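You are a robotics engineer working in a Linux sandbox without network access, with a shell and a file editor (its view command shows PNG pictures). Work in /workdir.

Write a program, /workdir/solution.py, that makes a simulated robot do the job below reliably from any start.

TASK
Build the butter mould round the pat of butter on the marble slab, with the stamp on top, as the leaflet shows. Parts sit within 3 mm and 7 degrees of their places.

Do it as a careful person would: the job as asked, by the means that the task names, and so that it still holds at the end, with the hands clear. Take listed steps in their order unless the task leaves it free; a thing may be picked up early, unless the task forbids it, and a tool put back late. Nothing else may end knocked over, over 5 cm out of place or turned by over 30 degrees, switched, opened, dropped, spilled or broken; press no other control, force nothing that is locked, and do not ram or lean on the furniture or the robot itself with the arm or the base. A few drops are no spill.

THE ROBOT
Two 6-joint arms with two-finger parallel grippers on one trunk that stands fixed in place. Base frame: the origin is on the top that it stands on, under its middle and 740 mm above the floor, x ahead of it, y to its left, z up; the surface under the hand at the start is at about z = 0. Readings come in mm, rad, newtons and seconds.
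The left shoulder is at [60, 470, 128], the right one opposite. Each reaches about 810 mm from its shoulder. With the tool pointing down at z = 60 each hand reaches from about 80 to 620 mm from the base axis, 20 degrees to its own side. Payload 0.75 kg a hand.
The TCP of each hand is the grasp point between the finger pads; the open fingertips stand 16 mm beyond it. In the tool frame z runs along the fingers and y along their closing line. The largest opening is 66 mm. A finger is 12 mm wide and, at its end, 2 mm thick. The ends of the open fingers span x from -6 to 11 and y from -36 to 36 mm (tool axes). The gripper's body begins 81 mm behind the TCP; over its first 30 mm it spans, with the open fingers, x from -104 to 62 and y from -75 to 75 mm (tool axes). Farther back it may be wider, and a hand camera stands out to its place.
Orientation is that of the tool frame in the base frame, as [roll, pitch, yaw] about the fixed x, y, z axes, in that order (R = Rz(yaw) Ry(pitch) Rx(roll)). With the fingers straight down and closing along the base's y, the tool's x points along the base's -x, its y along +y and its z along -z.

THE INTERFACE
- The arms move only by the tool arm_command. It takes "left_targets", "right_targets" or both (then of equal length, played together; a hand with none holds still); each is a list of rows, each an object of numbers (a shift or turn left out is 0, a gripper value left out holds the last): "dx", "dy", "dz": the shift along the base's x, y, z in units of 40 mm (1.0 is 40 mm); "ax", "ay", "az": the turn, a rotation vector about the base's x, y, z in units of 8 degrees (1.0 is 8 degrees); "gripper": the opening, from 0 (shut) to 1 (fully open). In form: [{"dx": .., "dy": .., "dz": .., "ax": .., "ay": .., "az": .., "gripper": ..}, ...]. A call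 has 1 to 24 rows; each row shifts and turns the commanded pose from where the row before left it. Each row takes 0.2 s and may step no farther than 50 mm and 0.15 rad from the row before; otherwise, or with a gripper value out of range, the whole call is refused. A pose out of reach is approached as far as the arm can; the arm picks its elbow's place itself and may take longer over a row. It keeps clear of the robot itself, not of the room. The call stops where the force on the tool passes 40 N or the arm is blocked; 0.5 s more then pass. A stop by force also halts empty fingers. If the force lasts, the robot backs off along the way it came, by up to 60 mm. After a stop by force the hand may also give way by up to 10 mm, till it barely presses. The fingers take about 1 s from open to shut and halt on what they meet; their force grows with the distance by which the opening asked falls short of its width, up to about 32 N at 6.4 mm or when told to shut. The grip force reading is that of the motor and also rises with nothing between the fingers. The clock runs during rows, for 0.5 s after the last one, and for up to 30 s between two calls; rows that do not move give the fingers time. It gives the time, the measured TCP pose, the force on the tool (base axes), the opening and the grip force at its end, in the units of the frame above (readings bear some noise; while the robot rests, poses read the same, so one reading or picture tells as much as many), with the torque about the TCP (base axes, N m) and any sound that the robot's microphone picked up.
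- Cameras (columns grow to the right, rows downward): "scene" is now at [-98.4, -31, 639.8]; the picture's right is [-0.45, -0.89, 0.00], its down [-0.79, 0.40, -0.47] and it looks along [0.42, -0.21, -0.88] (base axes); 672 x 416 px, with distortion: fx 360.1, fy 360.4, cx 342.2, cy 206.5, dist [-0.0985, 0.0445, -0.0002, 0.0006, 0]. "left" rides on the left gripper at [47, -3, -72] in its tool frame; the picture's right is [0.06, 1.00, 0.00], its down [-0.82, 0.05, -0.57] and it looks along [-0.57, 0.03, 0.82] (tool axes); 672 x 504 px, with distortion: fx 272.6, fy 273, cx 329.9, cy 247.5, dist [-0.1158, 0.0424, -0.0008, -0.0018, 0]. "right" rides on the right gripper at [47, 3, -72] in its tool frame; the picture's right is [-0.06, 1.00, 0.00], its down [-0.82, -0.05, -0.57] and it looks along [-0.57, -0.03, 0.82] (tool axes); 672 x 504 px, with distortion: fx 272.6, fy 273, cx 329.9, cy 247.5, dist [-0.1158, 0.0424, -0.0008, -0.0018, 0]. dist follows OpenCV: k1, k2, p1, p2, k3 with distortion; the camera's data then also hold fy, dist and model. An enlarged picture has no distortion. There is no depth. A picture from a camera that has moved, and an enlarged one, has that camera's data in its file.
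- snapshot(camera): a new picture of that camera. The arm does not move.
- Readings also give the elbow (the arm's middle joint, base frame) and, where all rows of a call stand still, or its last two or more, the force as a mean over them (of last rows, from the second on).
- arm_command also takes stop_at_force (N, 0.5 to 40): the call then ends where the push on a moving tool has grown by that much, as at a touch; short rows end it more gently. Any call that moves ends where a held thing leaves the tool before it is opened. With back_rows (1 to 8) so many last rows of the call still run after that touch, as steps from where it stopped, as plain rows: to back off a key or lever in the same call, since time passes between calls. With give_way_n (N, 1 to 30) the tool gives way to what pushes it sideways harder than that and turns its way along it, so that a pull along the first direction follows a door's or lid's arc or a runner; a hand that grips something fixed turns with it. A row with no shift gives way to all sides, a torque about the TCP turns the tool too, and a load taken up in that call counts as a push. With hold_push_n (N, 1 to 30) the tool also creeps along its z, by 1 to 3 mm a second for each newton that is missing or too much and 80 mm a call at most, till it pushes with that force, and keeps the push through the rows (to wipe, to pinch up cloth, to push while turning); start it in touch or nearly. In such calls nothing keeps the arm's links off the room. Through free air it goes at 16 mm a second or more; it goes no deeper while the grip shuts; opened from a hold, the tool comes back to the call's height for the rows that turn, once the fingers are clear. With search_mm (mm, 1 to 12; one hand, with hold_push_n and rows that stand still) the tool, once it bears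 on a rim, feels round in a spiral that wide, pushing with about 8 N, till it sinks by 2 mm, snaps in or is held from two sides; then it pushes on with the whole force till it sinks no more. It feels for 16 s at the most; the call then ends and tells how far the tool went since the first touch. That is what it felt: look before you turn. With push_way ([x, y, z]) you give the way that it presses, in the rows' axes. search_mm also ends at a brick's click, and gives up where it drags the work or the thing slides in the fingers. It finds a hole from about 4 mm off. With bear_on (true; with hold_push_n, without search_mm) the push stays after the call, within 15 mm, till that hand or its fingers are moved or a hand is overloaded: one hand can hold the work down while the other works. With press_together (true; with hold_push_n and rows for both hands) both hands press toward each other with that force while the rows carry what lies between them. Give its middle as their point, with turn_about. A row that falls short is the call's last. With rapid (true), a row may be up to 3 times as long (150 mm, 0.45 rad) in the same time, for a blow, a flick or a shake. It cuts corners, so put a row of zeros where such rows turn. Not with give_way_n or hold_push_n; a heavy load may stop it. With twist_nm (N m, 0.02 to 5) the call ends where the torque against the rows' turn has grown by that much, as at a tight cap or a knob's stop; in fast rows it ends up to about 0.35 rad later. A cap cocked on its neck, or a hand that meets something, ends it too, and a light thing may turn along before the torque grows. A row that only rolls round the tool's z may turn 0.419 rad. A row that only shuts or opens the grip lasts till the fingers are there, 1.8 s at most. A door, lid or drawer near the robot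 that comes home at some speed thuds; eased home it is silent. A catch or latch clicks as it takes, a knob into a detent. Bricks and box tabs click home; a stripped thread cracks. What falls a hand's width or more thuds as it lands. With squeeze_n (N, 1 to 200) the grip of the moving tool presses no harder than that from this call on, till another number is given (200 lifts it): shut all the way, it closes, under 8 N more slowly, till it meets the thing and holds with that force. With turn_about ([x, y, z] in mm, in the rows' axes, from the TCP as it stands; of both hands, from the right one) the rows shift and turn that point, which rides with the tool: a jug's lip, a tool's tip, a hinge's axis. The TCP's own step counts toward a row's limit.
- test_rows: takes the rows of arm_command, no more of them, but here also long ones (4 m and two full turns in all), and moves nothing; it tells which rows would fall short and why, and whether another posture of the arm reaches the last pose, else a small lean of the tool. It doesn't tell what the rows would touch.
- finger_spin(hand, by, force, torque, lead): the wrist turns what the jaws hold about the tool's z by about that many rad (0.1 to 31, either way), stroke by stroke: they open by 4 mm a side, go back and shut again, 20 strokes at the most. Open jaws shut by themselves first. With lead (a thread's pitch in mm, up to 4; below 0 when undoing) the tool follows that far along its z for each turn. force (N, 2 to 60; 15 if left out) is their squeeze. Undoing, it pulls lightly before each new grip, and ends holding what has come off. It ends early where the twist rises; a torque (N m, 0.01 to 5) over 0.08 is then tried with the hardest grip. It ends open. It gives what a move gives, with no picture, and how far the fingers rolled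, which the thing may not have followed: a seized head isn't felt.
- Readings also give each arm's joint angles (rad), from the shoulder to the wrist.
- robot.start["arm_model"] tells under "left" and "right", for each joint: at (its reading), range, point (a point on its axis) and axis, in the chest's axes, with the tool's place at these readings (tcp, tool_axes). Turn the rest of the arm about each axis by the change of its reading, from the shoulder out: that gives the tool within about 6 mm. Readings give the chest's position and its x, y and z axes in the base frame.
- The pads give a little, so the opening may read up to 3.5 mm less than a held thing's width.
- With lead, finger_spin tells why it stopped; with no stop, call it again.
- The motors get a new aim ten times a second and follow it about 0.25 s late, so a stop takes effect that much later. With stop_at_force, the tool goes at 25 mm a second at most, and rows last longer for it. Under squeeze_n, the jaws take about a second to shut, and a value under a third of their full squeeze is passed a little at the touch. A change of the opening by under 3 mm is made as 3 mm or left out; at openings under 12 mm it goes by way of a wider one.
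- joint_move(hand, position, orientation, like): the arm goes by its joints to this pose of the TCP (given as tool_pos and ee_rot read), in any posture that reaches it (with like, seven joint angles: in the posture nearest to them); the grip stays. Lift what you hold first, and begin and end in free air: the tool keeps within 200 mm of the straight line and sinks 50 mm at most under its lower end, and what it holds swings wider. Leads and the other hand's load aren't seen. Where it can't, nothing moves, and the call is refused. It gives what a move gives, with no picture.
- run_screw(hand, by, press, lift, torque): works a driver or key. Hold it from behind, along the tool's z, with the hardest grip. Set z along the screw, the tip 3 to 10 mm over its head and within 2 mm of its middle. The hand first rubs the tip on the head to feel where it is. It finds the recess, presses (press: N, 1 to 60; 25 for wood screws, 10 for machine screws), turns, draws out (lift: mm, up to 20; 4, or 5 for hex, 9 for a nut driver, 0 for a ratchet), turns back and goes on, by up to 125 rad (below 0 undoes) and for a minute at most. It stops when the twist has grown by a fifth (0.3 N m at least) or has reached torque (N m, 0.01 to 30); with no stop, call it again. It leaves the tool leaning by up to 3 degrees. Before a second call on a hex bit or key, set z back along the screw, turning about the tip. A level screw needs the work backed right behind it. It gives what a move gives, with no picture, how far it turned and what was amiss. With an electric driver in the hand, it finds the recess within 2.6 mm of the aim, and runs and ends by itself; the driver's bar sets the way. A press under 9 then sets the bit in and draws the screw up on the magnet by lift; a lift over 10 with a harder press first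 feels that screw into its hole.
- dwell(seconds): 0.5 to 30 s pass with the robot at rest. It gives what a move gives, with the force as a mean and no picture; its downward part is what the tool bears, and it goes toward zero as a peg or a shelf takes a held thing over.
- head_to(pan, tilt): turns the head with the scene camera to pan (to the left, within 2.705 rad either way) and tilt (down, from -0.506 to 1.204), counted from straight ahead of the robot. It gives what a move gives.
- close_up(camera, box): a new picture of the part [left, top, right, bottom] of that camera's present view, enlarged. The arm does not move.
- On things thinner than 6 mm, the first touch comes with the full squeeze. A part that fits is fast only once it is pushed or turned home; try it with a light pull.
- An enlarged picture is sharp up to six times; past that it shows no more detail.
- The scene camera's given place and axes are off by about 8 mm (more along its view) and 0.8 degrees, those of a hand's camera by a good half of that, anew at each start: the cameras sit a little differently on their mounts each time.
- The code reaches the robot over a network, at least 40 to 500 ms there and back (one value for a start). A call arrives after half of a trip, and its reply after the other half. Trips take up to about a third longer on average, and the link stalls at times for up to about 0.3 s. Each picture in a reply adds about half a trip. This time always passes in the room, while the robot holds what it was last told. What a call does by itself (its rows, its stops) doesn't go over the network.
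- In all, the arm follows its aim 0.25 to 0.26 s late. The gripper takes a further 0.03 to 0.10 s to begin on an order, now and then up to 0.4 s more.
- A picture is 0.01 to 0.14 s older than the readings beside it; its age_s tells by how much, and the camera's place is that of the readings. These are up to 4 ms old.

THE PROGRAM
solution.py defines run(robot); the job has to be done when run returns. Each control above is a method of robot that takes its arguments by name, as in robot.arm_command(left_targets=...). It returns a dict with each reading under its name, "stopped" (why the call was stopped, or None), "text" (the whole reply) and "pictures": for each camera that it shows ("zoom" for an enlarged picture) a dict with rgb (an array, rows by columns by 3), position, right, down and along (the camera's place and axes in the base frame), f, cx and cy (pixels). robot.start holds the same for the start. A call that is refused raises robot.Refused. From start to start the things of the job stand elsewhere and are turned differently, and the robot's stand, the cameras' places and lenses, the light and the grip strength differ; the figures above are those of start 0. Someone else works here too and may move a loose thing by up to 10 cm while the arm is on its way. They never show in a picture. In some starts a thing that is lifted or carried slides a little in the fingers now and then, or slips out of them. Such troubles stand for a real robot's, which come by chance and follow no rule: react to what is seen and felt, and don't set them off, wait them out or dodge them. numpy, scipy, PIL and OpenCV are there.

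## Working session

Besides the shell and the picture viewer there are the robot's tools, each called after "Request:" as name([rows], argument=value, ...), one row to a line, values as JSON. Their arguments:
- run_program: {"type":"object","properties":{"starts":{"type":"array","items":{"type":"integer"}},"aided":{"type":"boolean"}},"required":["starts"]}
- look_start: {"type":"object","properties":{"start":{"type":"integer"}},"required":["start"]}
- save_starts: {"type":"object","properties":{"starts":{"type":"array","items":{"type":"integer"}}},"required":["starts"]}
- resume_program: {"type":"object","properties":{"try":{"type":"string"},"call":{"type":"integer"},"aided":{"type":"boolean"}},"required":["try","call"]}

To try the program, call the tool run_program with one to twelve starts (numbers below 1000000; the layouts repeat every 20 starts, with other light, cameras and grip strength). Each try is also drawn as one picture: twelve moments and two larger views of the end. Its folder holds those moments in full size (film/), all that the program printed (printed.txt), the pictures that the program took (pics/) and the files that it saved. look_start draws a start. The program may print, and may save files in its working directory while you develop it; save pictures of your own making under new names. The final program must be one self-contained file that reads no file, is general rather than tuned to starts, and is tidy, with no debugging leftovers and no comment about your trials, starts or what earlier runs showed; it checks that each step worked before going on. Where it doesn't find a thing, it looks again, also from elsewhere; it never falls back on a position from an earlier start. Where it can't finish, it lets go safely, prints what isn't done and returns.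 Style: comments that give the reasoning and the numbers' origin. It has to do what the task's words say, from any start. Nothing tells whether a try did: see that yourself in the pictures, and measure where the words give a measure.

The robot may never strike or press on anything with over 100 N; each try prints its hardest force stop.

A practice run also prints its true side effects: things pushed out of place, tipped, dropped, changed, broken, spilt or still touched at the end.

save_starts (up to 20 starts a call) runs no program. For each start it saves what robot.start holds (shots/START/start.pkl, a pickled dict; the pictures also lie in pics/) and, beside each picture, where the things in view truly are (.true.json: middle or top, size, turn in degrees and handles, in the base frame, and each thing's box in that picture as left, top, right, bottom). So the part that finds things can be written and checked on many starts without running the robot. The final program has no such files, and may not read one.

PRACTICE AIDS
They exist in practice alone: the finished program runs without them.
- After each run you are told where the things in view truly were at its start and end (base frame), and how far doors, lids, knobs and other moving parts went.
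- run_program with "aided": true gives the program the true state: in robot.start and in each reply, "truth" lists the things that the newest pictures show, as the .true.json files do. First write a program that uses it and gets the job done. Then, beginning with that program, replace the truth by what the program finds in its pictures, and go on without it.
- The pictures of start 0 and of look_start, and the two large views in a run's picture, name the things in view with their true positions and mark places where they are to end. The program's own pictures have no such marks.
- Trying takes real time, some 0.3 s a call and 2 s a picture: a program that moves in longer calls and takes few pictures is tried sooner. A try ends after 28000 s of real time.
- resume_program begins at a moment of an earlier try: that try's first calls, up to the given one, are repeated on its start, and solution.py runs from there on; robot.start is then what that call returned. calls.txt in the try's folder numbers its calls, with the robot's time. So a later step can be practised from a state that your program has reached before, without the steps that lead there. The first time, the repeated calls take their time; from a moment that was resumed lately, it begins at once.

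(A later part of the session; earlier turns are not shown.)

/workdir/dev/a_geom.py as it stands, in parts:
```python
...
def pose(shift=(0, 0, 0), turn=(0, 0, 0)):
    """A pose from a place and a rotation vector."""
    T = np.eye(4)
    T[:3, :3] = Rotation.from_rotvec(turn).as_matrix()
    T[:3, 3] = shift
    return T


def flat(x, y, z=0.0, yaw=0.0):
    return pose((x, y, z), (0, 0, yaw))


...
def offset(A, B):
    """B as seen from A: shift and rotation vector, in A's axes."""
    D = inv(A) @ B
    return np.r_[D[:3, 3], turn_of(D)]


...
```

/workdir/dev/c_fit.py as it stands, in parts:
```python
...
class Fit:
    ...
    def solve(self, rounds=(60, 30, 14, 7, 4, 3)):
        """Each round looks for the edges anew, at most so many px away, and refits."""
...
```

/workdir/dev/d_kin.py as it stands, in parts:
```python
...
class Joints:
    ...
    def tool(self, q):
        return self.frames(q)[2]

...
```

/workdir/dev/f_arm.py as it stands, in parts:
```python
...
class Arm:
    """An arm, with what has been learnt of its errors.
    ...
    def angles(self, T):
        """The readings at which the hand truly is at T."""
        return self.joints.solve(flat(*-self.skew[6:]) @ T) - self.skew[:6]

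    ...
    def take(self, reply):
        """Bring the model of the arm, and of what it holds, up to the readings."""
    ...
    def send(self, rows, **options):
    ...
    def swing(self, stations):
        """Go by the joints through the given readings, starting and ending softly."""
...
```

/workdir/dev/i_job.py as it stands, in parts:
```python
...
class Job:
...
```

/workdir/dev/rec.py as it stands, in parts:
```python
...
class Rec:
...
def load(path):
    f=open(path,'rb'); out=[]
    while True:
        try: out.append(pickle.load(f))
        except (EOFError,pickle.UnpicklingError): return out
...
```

View /workdir/runs/009_start3/film.png

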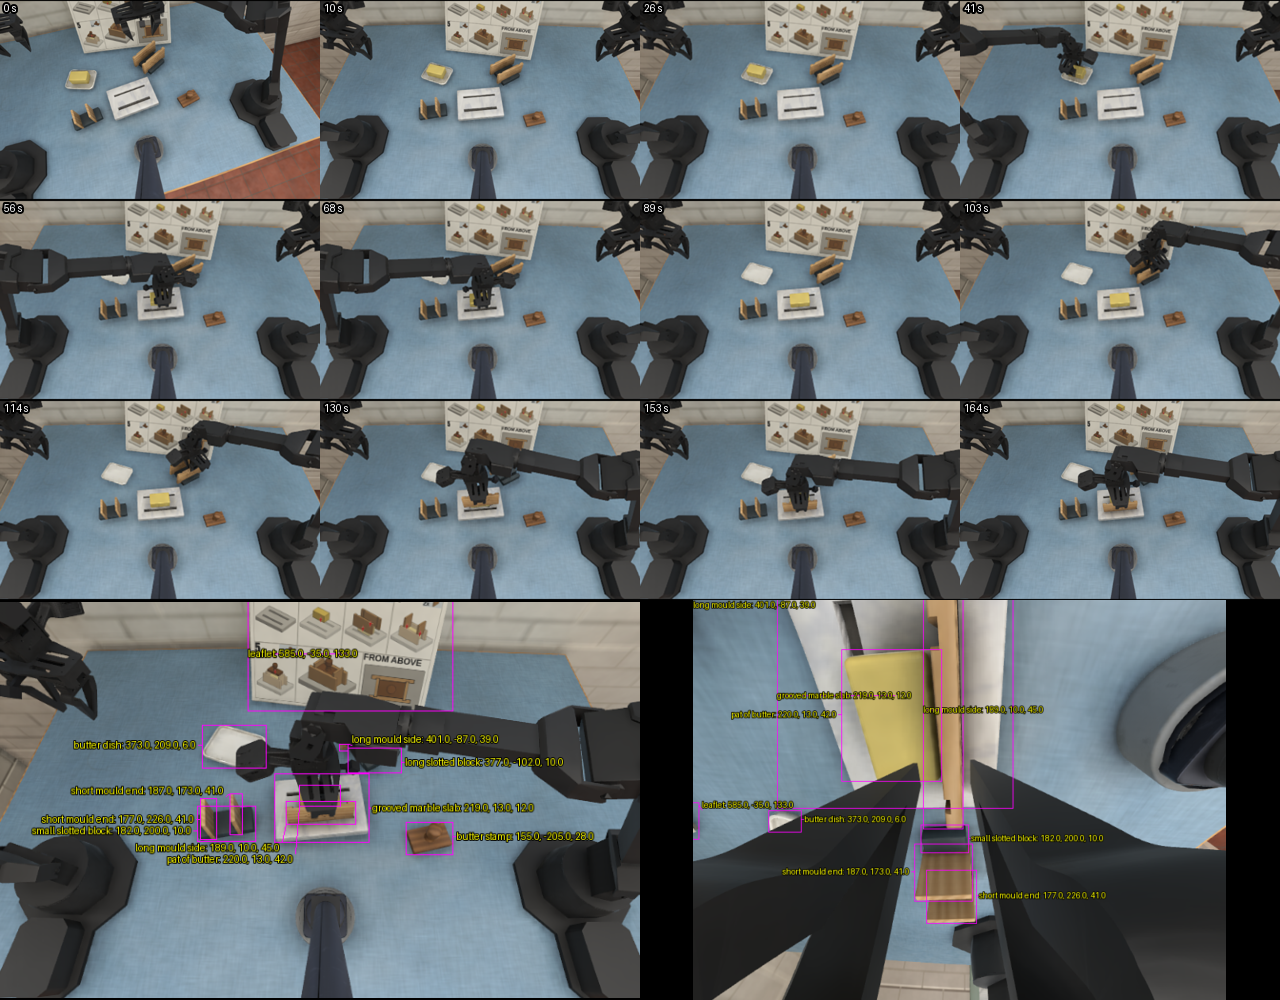

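```bash
cd /workdir; cat > /tmp/t6.py <<'E'
import sys; sys.path.insert(0,'/workdir/dev')
from f_arm import *
from rec import load
np.set_printoptions(precision=1,suppress=True,linewidth=200,formatter={'float':lambda v:f'{v:6.1f}'})
def moves(path):
    L=load(path); st=L[0][2]
    class R: start=st
    arms={n:Arm(R,n) for n in('left','right')}; out=[]
    for i,(n,k,r) in enumerate(L):
        if n!='arm_command': continue
        for h,a in arms.items():
            rows=k.get(h+'_targets')
            if rows is None: continue
            c0=a.joints.solve(a.command); q0=a.q; cs=[c0]
            for row in rows:
                T=a.command.copy(); T[:3,3]+=40*np.array([row.get(x,0) for x in('dx','dy','dz')]); T[:3,:3]=pose(turn=8*DEG*np.array([row.get(x,0) for x in('ax','ay','az')]))[:3,:3]@T[:3,:3]; a.command=T; cs.append(a.joints.solve(T))
            a.take(r)
            out.append((i,h,np.array(cs),q0,a.q,r))
    return out
if __name__=='__main__':
  for i,h,cs,q0,q,r in moves(sys.argv[1]):
    print(f'{i:3d}',h[0],f'{len(cs)-1:2d}','dc',(cs[-1]-cs[0])*1000,'dq',(q-q0)*1000,'q-c',(q-cs[-1])*1000)
E
python /tmp/t6.py runs/009_start3/rec.pkl
```

```text
  1 l  7 dc [  95.4 -426.7  381.9   -5.2   25.0  397.0] dq [ 104.0 -420.9  367.5   -9.6   25.7  410.1] q-c [   8.5    5.8  -14.3   -4.3    0.7   13.0]
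  3 r 12 dc [-647.9 -870.8 1013.8   -0.8 -172.5 -943.4] dq [-667.5 -863.2  990.8   14.9 -149.7 -960.1] q-c [ -19.6    7.6  -23.0   15.7   22.8  -16.8]
 14 l  2 dc [   0.0    0.0    0.0    0.0    0.0    0.0] dq [   0.1   -4.9    7.9    1.1    0.0   -1.9] q-c [   8.6    0.9   -6.4   -3.3    0.7   11.1]
 15 l 15 dc [-424.8  665.4 -273.0   14.8 -372.8 1123.7] dq [-425.2  661.8 -272.1   -1.7 -339.8 1120.6] q-c [   8.2   -2.7   -5.5  -19.7   33.7    8.0]
 18 l  6 dc [  11.9   36.7   67.2   33.9 -111.4   -9.5] dq [   7.6   33.8   63.3   33.9 -120.7    2.5] q-c [   3.9   -5.7   -9.4  -19.7   24.5   20.1]
 21 l  5 dc [  -0.4   51.9   39.1    1.3  -87.6   -7.2] dq [   1.9   48.4   42.8   -1.4  -93.3   -3.4] q-c [   6.2   -9.2   -5.7  -22.5   18.7   23.9]
 24 l  2 dc [   0.0    0.0    0.0    0.0    0.0    0.0] dq [   0.0    4.1    2.1    1.9    2.2   -2.1] q-c [   6.2   -5.1   -3.6  -20.5   21.0   21.7]
 27 l  7 dc [   2.2  -80.4  -57.4    1.2  125.9   -0.9] dq [   6.5  -52.1  -49.5   -1.2  120.4    3.2] q-c [  10.5   23.2    4.3  -22.9   15.4   25.9]
 30 l 10 dc [-546.5  268.0 -497.0    1.8  282.6 -914.5] dq [-555.6  231.9 -469.2   15.7  253.7 -933.5] q-c [   1.4  -12.9   32.0   -9.0  -13.5    6.9]
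 33 l  5 dc [  11.7   27.5   58.9    2.3  -88.9   14.7] dq [   8.7   34.2   31.9    0.2  -74.4    3.8] q-c [  -1.6   -6.3    5.0  -11.0    1.0   -4.0]
 36 l  2 dc [  -0.1  -30.3   11.0    0.4    0.9    1.6] dq [  -0.1    1.7    5.0    1.5    0.8   11.5] q-c [  -1.5   25.8   -1.0   -9.9    1.0    5.9]
 39 l  3 dc [   0.3   39.6   16.4    0.1  -23.8  -10.1] dq [   0.6    0.2   30.7    2.1  -26.0   -7.0] q-c [  -1.2  -13.6   13.2   -7.9   -1.3    9.0]
 42 l  2 dc [  -4.8    3.1  -16.1   -0.5   10.3   -3.5] dq [   1.1    9.3   -9.0   -1.4    9.4   -4.3] q-c [   4.7   -7.5   20.3   -8.8   -2.1    8.2]
 45 l  2 dc [  -0.9  -32.6   -0.4   -1.2  -13.3   -0.3] dq [  -0.1   -9.0   -1.4   -4.7  -15.3    0.9] q-c [   5.5   16.1   19.3  -12.3   -4.1    9.4]
 48 l  2 dc [  -0.1   33.8   11.9    2.2   11.0    1.9] dq [   0.0    2.7    6.8    0.7    6.7    1.9] q-c [   5.7  -14.9   14.2  -13.8   -8.5    9.4]
 51 l  2 dc [   0.2    2.1  -14.7    0.8    0.8    0.3] dq [   1.1    4.9   -1.5   -0.4    3.9    1.2] q-c [   6.6  -12.2   27.4  -15.0   -5.4   10.3]
 54 l  2 dc [  -0.9    2.1   -6.2    0.4    4.8    0.6] dq [  -0.7    2.6   -6.9    1.1   -0.0   -0.9] q-c [   6.8  -11.6   26.6  -14.4  -10.3    8.9]
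 57 l  1 dc [  -0.8    2.8    1.2    1.1   -2.4    0.2] dq [   0.3    4.4   -4.7    0.5    2.3    0.2] q-c [   7.9  -10.0   20.7  -15.0   -5.5    8.9]
 60 l  2 dc [   0.0    0.0    0.0    0.0    0.0    0.0] dq [  -0.0    1.2   -1.8   -0.0    0.5    0.0] q-c [   7.9   -8.8   19.0  -15.0   -5.0    8.9]
 63 l  7 dc [   1.2  -71.4  -84.8   -2.1  126.1    8.6] dq [  -0.8  -37.9  -96.6    0.6  132.0    6.3] q-c [   5.9   24.7    7.1  -12.4    0.9    6.7]
 66 l 15 dc [ 953.7 -923.7  737.1  -19.7  156.1 -225.4] dq [ 954.3 -943.9  719.9  -13.0  151.2 -219.4] q-c [   6.5    4.5  -10.1   -5.8   -4.0   12.6]
 67 r  2 dc [   0.0    0.0    0.0    0.0    0.0    0.0] dq [  -1.7  -11.4    8.4    2.3   -5.9   -2.7] q-c [ -21.3   -3.8  -14.6   18.0   16.9  -19.5]
 68 r 18 dc [ 610.4  777.6 -574.8   -2.5 -187.0 -1209.6] dq [ 617.5  784.3 -580.3    1.9 -156.6 -1200.0] q-c [ -14.1    3.0  -20.1   22.4   47.3  -10.0]
 71 r  5 dc [ -20.8   23.4   65.9   12.6 -106.6   20.9] dq [ -10.4   22.1   59.6    3.4 -109.8   16.9] q-c [  -3.7    1.7  -26.4   13.2   44.1  -13.9]
 74 r  5 dc [  -5.4   32.2   59.2    2.2  -91.7   -8.8] dq [  -1.5   34.9   56.3    0.7  -91.3    1.2] q-c [   0.2    4.5  -29.3   11.7   44.5   -3.9]
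 77 r  2 dc [  -2.4  -20.7    1.7   -1.1    0.6   -1.0] dq [  -7.3    1.0    5.6    7.5   -1.5  -12.0] q-c [  -4.7   26.2  -25.4   20.4   42.4  -14.9]
 80 r  2 dc [   5.2   -1.8  -11.0  -11.8    9.4    9.6] dq [  -0.7   -0.9   -8.2   -6.4   15.4   10.8] q-c [ -10.6   27.1  -22.6   25.8   48.3  -13.6]
 83 r  2 dc [   0.5    0.6    9.0   10.7  -12.8   -9.0] dq [   0.3   -1.7    7.1    4.3  -14.1  -10.4] q-c [ -10.8   24.8  -24.6   19.3   47.0  -15.0]
 86 r  2 dc [   0.0    0.0    0.0    0.0    0.0    0.0] dq [   0.6   -2.1    2.0   -0.7   -1.8    0.9] q-c [ -10.1   22.7  -22.7   18.6   45.2  -14.1]
 89 r  7 dc [  -1.0  -43.0  -77.8   -0.6  116.5   -1.6] dq [  -0.5  -30.7  -74.5   -2.2  113.1    5.0] q-c [  -9.6   35.0  -19.4   17.0   41.8   -7.5]
 92 r 10 dc [ 431.1  126.0 -293.6    2.7  183.5  876.5] dq [ 434.0   89.3 -282.7    4.8  158.1  876.2] q-c [  -6.8   -1.7   -8.5   19.1   16.4   -7.9]
 95 r  4 dc [ -23.2   72.8  -72.1   27.0   69.2  -28.4] dq [ -21.0   68.3  -54.3   26.8   64.1  -24.5] q-c [  -4.6   -6.2    9.3   18.9   11.4   -4.0]
 98 r  2 dc [   7.0    4.4  -22.6   -1.2   26.1    6.8] dq [  -0.2    6.8  -29.9    0.5   32.9    0.8] q-c [ -11.9   -3.8    2.1   20.6   18.1  -10.0]
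101 r  6 dc [  -1.4   20.2  104.0   -7.3 -123.5  -12.7] dq [   0.8   12.3  106.7   -5.9 -128.4  -10.1] q-c [  -9.7  -11.7    4.7   22.0   13.2   -7.4]
104 r  2 dc [   1.0    6.8  -14.4   10.4   13.2    8.9] dq [   0.1   13.1   -9.2    8.1    9.4    5.9] q-c [ -10.6   -5.5    9.9   19.7    9.5  -10.4]
107 r  2 dc [  -6.0  -25.1    0.2   -6.1   -0.1   -8.4] dq [  -0.3    1.4   -3.6   -3.6    3.0    0.3] q-c [  -4.9   21.1    6.1   22.2   12.6   -1.8]
110 r  3 dc [   0.2   27.5   15.9    0.1  -17.1   -1.7] dq [   0.9   -2.2   11.7   -4.0  -18.5   -0.8] q-c [  -4.3   -8.6    1.9   18.1   11.2   -0.8]
113 r  3 dc [  -5.8    5.1   -9.8   -2.1   -3.0   -5.7] dq [  -1.8    9.6   -9.5   -0.4    2.6   -9.6] q-c [  -0.3   -4.1    2.2   19.8   16.8   -4.7]
116 r  3 dc [   9.7   14.3  -18.8   -3.3   -1.3    0.4] dq [   1.1   10.3  -13.8    0.8    6.9    0.4] q-c [  -8.9   -8.1    7.2   23.8   25.0   -4.7]
119 r  7 dc [  -6.9  -85.6  124.2   12.3 -121.8   -5.2] dq [  -3.6  -55.3  111.9    8.6 -117.0   -5.1] q-c [  -5.6   22.2   -5.1   20.0   29.9   -4.6]
122 r  5 dc [  27.9  -16.2   41.8  -50.4  -42.6   37.3] dq [  22.4  -19.3   42.1  -44.4  -47.7   31.7] q-c [ -11.1   19.1   -4.8   26.0   24.8  -10.2]
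125 r  2 dc [   0.0    0.0    0.0    0.0    0.0    0.0] dq [   0.7   -3.1    4.7   -4.3  -10.5   -2.2] q-c [ -10.4   16.0   -0.2   21.7   14.3  -12.5]
128 r  7 dc [   0.4  -36.0 -106.5   -1.2  134.1  -10.2] dq [   1.6  -32.7 -102.2   -1.5  132.3   -1.5] q-c [  -9.2   19.4    4.2   21.5   12.5   -3.8]
```

```bash
cd /workdir; cat > solution.py <<'E'
import sys; sys.path.insert(0,'/workdir/dev')
from i_job import *
from rec import Rec
def run(robot):
    robot=DEBUG.robot=Rec(robot); j=Job(robot); w=j.world; a=w.arms[1]
    np.set_printoptions(formatter={'float':lambda v:f'{v:6.1f}'})
    q0=a.angles(flat(230,-60,190)@DOWN)
    a.swing([q0]); c0=a.joints.solve(a.command)
    def go(cs,tag,**k):
        rows=[]
        for c in cs:
            B=a.joints.tool(c); rows.append(a.row(a.command,B)); a.command=B
        a.send(rows,**k); DEBUG.say(f'{tag:10s}',(a.q-c0)*1000)
    def dwell(t):
        a.take(robot.dwell(seconds=t)); DEBUG.say(f'{"dwell%.1f"%t:10s}',(a.q-c0)*1000)
    for s in (1,-1):
        go([c0+s*0.05,c0+s*.03,c0+s*0.01,c0],f'from{s}')
        dwell(.5); dwell(3); dwell(15); go([c0],'zero1'); go([c0],'zero1'); go([c0]*10,'zero10'); go([c0]*10,'zero10'); dwell(5)
    play=np.array([5,20,10,8,8,7])/1000
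    for rep in range(3):
      for s in (1,-1):
        go([c0+s*0.05,c0+s*.03,c0+s*0.01,c0],f'from{s}')
        go([c0+play*k for k in (-1.2*s,-1.2*s,1.0*s,1.0*s,-.85*s,-.85*s,.7*s,.7*s,-.55*s,-.55*s,.4*s,.4*s,0)],'  dither')
    for rep in range(3):
      for s in (1,-1):
        go([c0+s*0.03]*2+[c0+s*0.03*(1-k/10) for k in range(11)],f'slow{s}')
    for s in (1,-1):
      for k in range(8): go([c0+s*(k+1)*0.003-(s<0)*-0.024],f'step{s} {k}')
E
```

```text
(no output)
```

Request:
run_program(starts=[3])

```text
start 3: the program crashed; ended at 3 s after 2 calls; force stops 0; side effects: none; picture: runs/010_start3/film.png
truly, at the start (base frame, mm): grooved marble slab middle [219.0, 13.0, 12.0], turned -84.0 degrees; long mould side middle [354.0, -116.0, 39.0], turned -59.0 degrees; short mould end middle [177.0, 226.0, 41.0], turned -79.0 degrees; long mould side middle [402.0, -87.0, 39.0], turned -59.0 degrees; short mould end middle [187.0, 173.0, 41.0], turned -79.0 degrees; pat of butter middle [373.0, 209.0, 22.0], turned -105.0 degrees; butter stamp middle [155.0, -205.0, 28.0], turned 103.0 degrees; long slotted block middle [378.0, -101.0, 10.0], turned -59.0 degrees; butter dish middle [373.0, 209.0, 6.0], turned -109.0 degrees; leaflet middle [585.0, -35.0, 133.0], turned -98.0 degrees; small slotted block middle [182.0, 200.0, 10.0], turned -79.0 degrees
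truly, at the end (base frame, mm): grooved marble slab middle [219.0, 13.0, 12.0], turned -84.0 degrees; long mould side middle [354.0, -116.0, 39.0], turned -59.0 degrees; short mould end middle [177.0, 226.0, 41.0], turned -79.0 degrees; long mould side middle [402.0, -87.0, 39.0], turned -59.0 degrees; short mould end middle [187.0, 173.0, 41.0], turned -79.0 degrees; pat of butter middle [373.0, 209.0, 22.0], turned -105.0 degrees; butter stamp middle [155.0, -205.0, 28.0], turned 103.0 degrees; long slotted block middle [378.0, -101.0, 10.0], turned -59.0 degrees; butter dish middle [373.0, 209.0, 6.0], turned -109.0 degrees; small slotted block middle [182.0, 200.0, 10.0], turned -79.0 degrees; leaflet middle [585.0, -35.0, 133.0], turned -98.0 degrees
Traceback (most recent call last):
  File "solution.py", line 17, in run
    go([c0+s*0.05,c0+s*.03,c0+s*0.01,c0],f'from{s}')
    ~~^^^^^^^^^^^^^^^^^^^^^^^^^^^^^^^^^^^^^^^^^^^^^^
  File "solution.py", line 13, in go
    a.send(rows,**k); DEBUG.say(f'{tag:10s}',(a.q-c0)*1000)
    ~~~~~~^^^^^^^^^^
  File "/workdir/dev/f_arm.py", line 120, in send
    reply = self.robot.arm_command(**{self.name + "_targets": rows[first:first + 24]}, **options)
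  File "/workdir/dev/rec.py", line 7, in call
    r=getattr(s._r,name)(**kw); s.n+=1
Refused: row 1 steps farther than a row can; nothing moved
```

```bash
cd /workdir; cat runs/010_start3/log.txt
```

```text
cat: runs/010_start3/log.txt: No such file or directory
```

```bash
cd /workdir; sed -i 's/\[c0+s\*0.05,c0+s\*.03,c0+s\*0.01,c0\]/[c0+s*0.025,c0+s*0.05,c0+s*0.05,c0+s*.03,c0+s*0.01,c0]/' solution.py
```

```text
(no output)
```

Request:
run_program(starts=[3], aided=true)

```text
start 3: the program ran to its end; ended at 149 s after 53 calls; force stops 0; side effects: none; picture: runs/011_start3/film.png
truly, at the start (base frame, mm): grooved marble slab middle [219.0, 13.0, 12.0], turned -84.0 degrees; long mould side middle [354.0, -116.0, 39.0], turned -59.0 degrees; short mould end middle [177.0, 226.0, 41.0], turned -79.0 degrees; long mould side middle [402.0, -87.0, 39.0], turned -59.0 degrees; short mould end middle [187.0, 173.0, 41.0], turned -79.0 degrees; pat of butter middle [373.0, 209.0, 22.0], turned -105.0 degrees; butter stamp middle [155.0, -205.0, 28.0], turned 103.0 degrees; long slotted block middle [378.0, -101.0, 10.0], turned -59.0 degrees; butter dish middle [373.0, 209.0, 6.0], turned -109.0 degrees; leaflet middle [585.0, -35.0, 133.0], turned -98.0 degrees; small slotted block middle [182.0, 200.0, 10.0], turned -79.0 degrees
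truly, at the end (base frame, mm): grooved marble slab middle [219.0, 13.0, 12.0], turned -84.0 degrees; long mould side middle [354.0, -116.0, 39.0], turned -59.0 degrees; short mould end middle [177.0, 226.0, 41.0], turned -79.0 degrees; long mould side middle [402.0, -87.0, 39.0], turned -59.0 degrees; short mould end middle [187.0, 173.0, 41.0], turned -79.0 degrees; pat of butter middle [373.0, 209.0, 22.0], turned -105.0 degrees; butter stamp middle [155.0, -205.0, 28.0], turned 103.0 degrees; long slotted block middle [378.0, -101.0, 10.0], turned -59.0 degrees; butter dish middle [373.0, 209.0, 6.0], turned -109.0 degrees; small slotted block middle [182.0, 200.0, 10.0], turned -79.0 degrees; leaflet middle [585.0, -35.0, 133.0], turned -98.0 degrees
```

```bash
cd /workdir; cat runs/011_start3/log.txt
```

```text
[2] from1      [   8.7   13.7   13.3   -7.7   -1.2    7.4]
[3] dwell0.5   [   8.4   12.5   12.6   -8.8   -2.0    7.2]
[4] dwell3.0   [   8.1   11.0   10.5   -8.6   -1.6    9.0]
[5] dwell15.0  [   6.6    5.7    7.4   -8.9   -2.9    7.5]
[6] zero1      [   6.0    4.3    8.7   -8.1   -4.9    6.9]
[7] zero1      [   6.0    4.3    8.4   -8.1   -4.6    6.9]
[8] zero10     [   6.3    3.3    8.2  -10.0   -4.2    7.2]
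[9] zero10     [   5.9    2.7    8.0   -9.6   -4.4    6.8]
[10] dwell5.0   [   5.8    2.3    6.6   -9.6   -2.6    6.7]
[11] from-1     [  -3.3   -5.9  -16.6  -10.0    3.8   -2.8]
[12] dwell0.5   [  -1.8   -5.8  -11.9   -9.7    3.4   -1.2]
[13] dwell3.0   [  -1.5   -4.7  -10.8   -9.0    4.8   -0.9]
[14] dwell15.0  [   0.2   -3.8   -6.2   -9.7    3.4    0.9]
[15] zero1      [   0.2   -3.8   -6.2   -9.7    3.4    0.9]
[16] zero1      [   0.2   -3.8   -5.9   -9.7    3.1    0.9]
[17] zero10     [  -0.4   -3.4   -5.8   -7.8    3.3   -0.8]
[18] zero10     [  -0.1   -2.9   -6.3   -8.2    4.2   -0.4]
[19] dwell5.0   [   0.4   -2.0   -6.6   -8.2    3.6    0.1]
[20] from1      [   6.8   15.0   -5.1   -4.0   11.9    7.4]
[21]   dither   [   6.7   -5.2    7.3   -7.0    3.2    7.4]
[22] from-1     [  -4.1  -17.7    1.5   -7.7   -2.8   -4.6]
[23]   dither   [  -0.7   -2.2    5.0   -7.9    2.1    4.1]
[24] from1      [   6.5    9.5   16.8   -5.1   -1.7    4.1]
[25]   dither   [  -0.9   -0.1    2.9   -5.1    3.2   -0.2]
[26] from-1     [  -2.0   -9.0   -6.0   -7.6   -4.7    3.4]
[27]   dither   [   7.1   -4.6    5.3  -10.5   -5.4    7.9]
[28] from1      [   4.0   13.2    6.6   -2.9    4.6    2.5]
[29]   dither   [   4.5    3.6    2.5   -8.0   -1.1    9.3]
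[30] from-1     [  -1.0  -13.6    3.0   -8.4   -7.2    6.6]
[31]   dither   [   7.5    1.3   16.7   -8.6   -8.9   10.4]
[32] slow1      [   3.7   10.9   13.4   -3.3    1.1    2.2]
[33] slow-1     [  -2.1  -14.1    2.7   -5.4   -8.5    5.4]
[34] slow1      [   7.7   12.4    8.1   -7.8   -2.4    8.6]
[35] slow-1     [  -1.3  -14.7    3.2   -6.7   -7.9    4.2]
[36] slow1      [   6.2   12.1    5.6   -2.1    4.9    6.9]
[37] slow-1     [  -4.4  -16.5    0.2   -5.9   -5.0    3.0]
[38] step1 0    [   2.5  -16.3    8.8   -5.7   -3.8    8.1]
[39] step1 1    [   5.5   -8.0    9.4   -0.5    6.5   13.1]
[40] step1 2    [   8.2   -7.0   15.3   -0.2    4.3   13.8]
[41] step1 3    [  12.0   -4.1   19.4   -0.5    3.6   19.6]
[42] step1 4    [  12.8   -0.6   19.0    6.6    9.7   15.1]
[43] step1 5    [  16.5    5.1   19.1    6.8   14.6   22.7]
[44] step1 6    [  18.0    6.3   21.5   14.2   17.0   22.8]
[45] step1 7    [  24.7    7.1   33.4   13.4   15.7   31.3]
[46] step-1 0   [  24.7    9.1   32.2   13.5   20.2   31.2]
[47] step-1 1   [  20.6   12.5   21.3   13.2   22.3   26.2]
[48] step-1 2   [  21.1   10.2   21.9    9.3   17.3   24.0]
[49] step-1 3   [  19.0   11.5   19.5    5.9   12.9   21.1]
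[50] step-1 4   [  15.5   10.1   20.7    3.7   10.1   15.8]
[51] step-1 5   [  13.1   11.9   13.7   -0.7    7.2   11.7]
[52] step-1 6   [   7.9   10.5   15.0   -2.7    1.2    7.4]
[53] step-1 7   [   5.5   11.1    1.6   -5.3    4.2    5.3]
```

```bash
cd /workdir; cat > solution.py <<'E'
import sys; sys.path.insert(0,'/workdir/dev')
from i_job import *
from rec import Rec
def run(robot):
    robot=DEBUG.robot=Rec(robot); j=Job(robot); w=j.world; a=w.arms[1]
    np.set_printoptions(formatter={'float':lambda v:f'{v:5.1f}'})
    q0=a.angles(flat(230,-60,190)@DOWN)
    d=np.array([0.5,0.6,0.6,0.1,-1.2,0.5])
    def go(cs,**k):
        rows=[]
        for c in cs:
            B=a.joints.tool(c); rows.append(a.row(a.command,B) if np.abs(offset(a.command,B)).max()>1e-7 else {}); a.command=B
        a.send(rows,**k)
    for step,n,z,k in ((0.05,4,0,{}),(0.2,4,0,{}),(0.2,1,0,{}),(0.6,4,0,{}),(2,1,0,{}),(2,1,4,{}),(2,4,0,{}),(6,2,0,{}),(2,2,0,dict(stop_at_force=35))):
        a.swing([q0-d*.06]); a.swing([q0]); c=a.joints.solve(a.command); E=[]
        for rep in range(9):
            cs=[c+d*step/1000*(i+1) for i in range(n)]; c=cs[-1]; go(cs+[c]*z,**k)
            E.append(a.read[:3,3]-a.command[:3,3])
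        E=np.array(E); DEBUG.say(step,n,z,k,'mm/row',np.linalg.norm(offset(a.joints.tool(c),a.joints.tool(c+d*step/1000))[:3]).round(2),'sd',np.diff(E,axis=0).std(0)/1.41)
        for i in range(3): DEBUG.say('     ',E[:,i])
E
```

```text
(no output)
```

Request:
run_program(starts=[3], aided=true)

```text
start 3: the program ran to its end; ended at 156 s after 99 calls; force stops 0; side effects: none; picture: runs/012_start3/film.png
truly, at the start (base frame, mm): grooved marble slab middle [219.0, 13.0, 12.0], turned -84.0 degrees; long mould side middle [354.0, -116.0, 39.0], turned -59.0 degrees; short mould end middle [177.0, 226.0, 41.0], turned -79.0 degrees; long mould side middle [402.0, -87.0, 39.0], turned -59.0 degrees; short mould end middle [187.0, 173.0, 41.0], turned -79.0 degrees; pat of butter middle [373.0, 209.0, 22.0], turned -105.0 degrees; butter stamp middle [155.0, -205.0, 28.0], turned 103.0 degrees; long slotted block middle [378.0, -101.0, 10.0], turned -59.0 degrees; butter dish middle [373.0, 209.0, 6.0], turned -109.0 degrees; leaflet middle [585.0, -35.0, 133.0], turned -98.0 degrees; small slotted block middle [182.0, 200.0, 10.0], turned -79.0 degrees
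truly, at the end (base frame, mm): grooved marble slab middle [219.0, 13.0, 12.0], turned -84.0 degrees; long mould side middle [354.0, -116.0, 39.0], turned -59.0 degrees; short mould end middle [177.0, 226.0, 41.0], turned -79.0 degrees; long mould side middle [402.0, -87.0, 39.0], turned -59.0 degrees; short mould end middle [187.0, 173.0, 41.0], turned -79.0 degrees; pat of butter middle [373.0, 209.0, 22.0], turned -105.0 degrees; butter stamp middle [155.0, -205.0, 28.0], turned 103.0 degrees; long slotted block middle [378.0, -101.0, 10.0], turned -59.0 degrees; butter dish middle [373.0, 209.0, 6.0], turned -109.0 degrees; small slotted block middle [182.0, 200.0, 10.0], turned -79.0 degrees; leaflet middle [585.0, -35.0, 133.0], turned -98.0 degrees
```

```bash
cd /workdir; cat runs/012_start3/log.txt
```

```text
[11] 0.05 4 0 {} mm/row 0.03 sd [  0.1   0.0   0.1]
[11]       [  0.3   0.0   0.1   0.1   0.0   0.1   0.1   0.2   0.3]
[11]       [ -1.9  -2.1  -2.1  -2.2  -2.3  -2.3  -2.4  -2.3  -2.4]
[11]       [  6.0   5.7   5.6   5.4   5.2   5.0   5.0   4.8   4.7]
[22] 0.2 4 0 {} mm/row 0.11 sd [  0.1   0.2   0.2]
[22]       [  1.3   1.3   1.6   2.0   2.0   2.3   2.1   2.2   2.4]
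[22]       [ -2.9  -3.1  -3.4  -3.0  -3.3  -3.4  -3.2  -3.3  -3.6]
[22]       [  5.8   5.7   6.0   5.6   5.7   5.5   5.0   5.1   5.1]
[33] 0.2 1 0 {} mm/row 0.11 sd [  0.1   0.2   0.2]
[33]       [  2.7   2.8   2.8   2.7   2.6   2.6   2.3   2.2   2.2]
[33]       [ -3.3  -3.1  -3.1  -3.3  -3.4  -3.5  -4.2  -4.3  -4.4]
[33]       [  5.3   5.2   5.0   4.9   4.3   4.1   3.4   3.1   3.1]
[44] 0.6 4 0 {} mm/row 0.32 sd [  0.3   0.3   0.4]
[44]       [  2.5   2.9   3.0   2.9   3.1   3.0   2.1   2.3   2.5]
[44]       [ -4.2  -4.7  -4.8  -4.4  -4.8  -5.5  -5.1  -5.2  -5.5]
[44]       [  5.0   5.2   5.6   5.2   5.1   4.1   3.9   4.6   4.9]
[55] 2 1 0 {} mm/row 1.06 sd [  0.3   0.3   0.4]
[55]       [  3.2   3.4   3.6   3.1   3.2   3.4   3.6   3.6   2.8]
[55]       [ -5.5  -5.9  -6.0  -6.2  -6.1  -5.4  -5.2  -5.3  -4.7]
[55]       [  4.7   4.5   4.2   4.8   3.7   3.7   4.0   4.7   4.3]
[66] 2 1 4 {} mm/row 1.06 sd [  0.2   0.2   0.2]
[66]       [  2.3   2.5   2.4   2.9   2.9   3.5   3.0   3.1   3.1]
[66]       [ -5.3  -5.6  -5.9  -5.5  -5.6  -5.1  -4.9  -5.1  -5.2]
[66]       [  5.5   5.9   5.4   5.6   5.4   5.6   5.0   4.6   4.5]
[77] 2 4 0 {} mm/row 1.06 sd [  0.4   0.4   0.7]
[77]       [  3.1   3.5   3.2   2.7   2.9   3.3   2.3   2.9   2.2]
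[77]       [ -6.0  -5.8  -6.9  -6.2  -6.9  -6.5  -6.4  -6.4  -6.0]
[77]       [  5.9   4.5   6.4   5.3   5.2   5.7   5.6   6.2   5.2]
[88] 6 2 0 {} mm/row 3.17 sd [  0.3   0.4   0.4]
[88]       [  1.6   2.4   2.3   2.6   2.4   2.7   2.6   2.6   3.6]
[88]       [ -6.4  -6.7  -6.6  -5.5  -6.5  -6.8  -6.2  -5.9  -6.1]
[88]       [  5.2   6.2   6.1   5.9   5.0   5.8   6.1   6.0   5.7]
[99] 2 2 0 {'stop_at_force': 35} mm/row 1.06 sd [  0.4   0.3   0.7]
[99]       [  3.9   3.5   3.0   3.7   2.9   2.7   3.0   3.5   3.4]
[99]       [ -7.2  -7.3  -6.8  -6.6  -6.1  -6.4  -6.4  -6.9  -6.7]
[99]       [  6.7   6.1   4.5   6.1   5.3   5.5   5.3   5.5   6.3]
```

```bash
cd /workdir; python - <<'E'
import sys,glob; sys.path.insert(0,'dev')
from rec import load
import cv2,numpy as np
L=load('runs/009_start3/rec.pkl')
p=L[16][2]['pictures']['left']; print({k:v for k,v in p.items() if k!='rgb'}); print(L[16][2].keys()); print(L[17][2].keys())
print(L[130][2].get('truth')[:2])
fs=[glob.glob(f'runs/009_start3/dbg_{n:03d}*')[0] for n in (109,124,130)]
cv2.imwrite('/tmp/a.png',np.vstack([cv2.imread(f) for f in fs]))
E
```

```text
{'position': array([379.3, 249. , 167.2]), 'right': array([ 0.9762, -0.2134, -0.0396]), 'down': array([-0.1544, -0.8109,  0.5645]), 'along': array([-0.1525, -0.5448, -0.8245]), 'f': 272.6, 'cx': 329.9, 'cy': 247.5, 'fy': 273.0, 'dist': array([-0.1158,  0.0424, -0.0008, -0.0018,  0.    ]), 'model': 'radial', 'age_s': 0.046}
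dict_keys(['stopped', 'text', 'taken', 'truth', 'pictures'])
dict_keys(['stopped', 'text', '5.80 times; it has an f, cx and cy of its own', 'truth', 'pictures'])
[{'name': 'grooved marble slab', 'centre': [219.0, 13.0, 12.0], 'size': [180.0, 130.0, 24.0], 'yaw': -84.0, 'tilt': 0, 'foot_top_z': [0.0, 24.0]}, {'name': 'long mould side', 'centre': [189.0, 10.0, 45.0], 'size': [128.0, 11.0, 62.0], 'yaw': -84.0, 'tilt': 0, 'foot_top_z': [14.0, 76.0]}]
```

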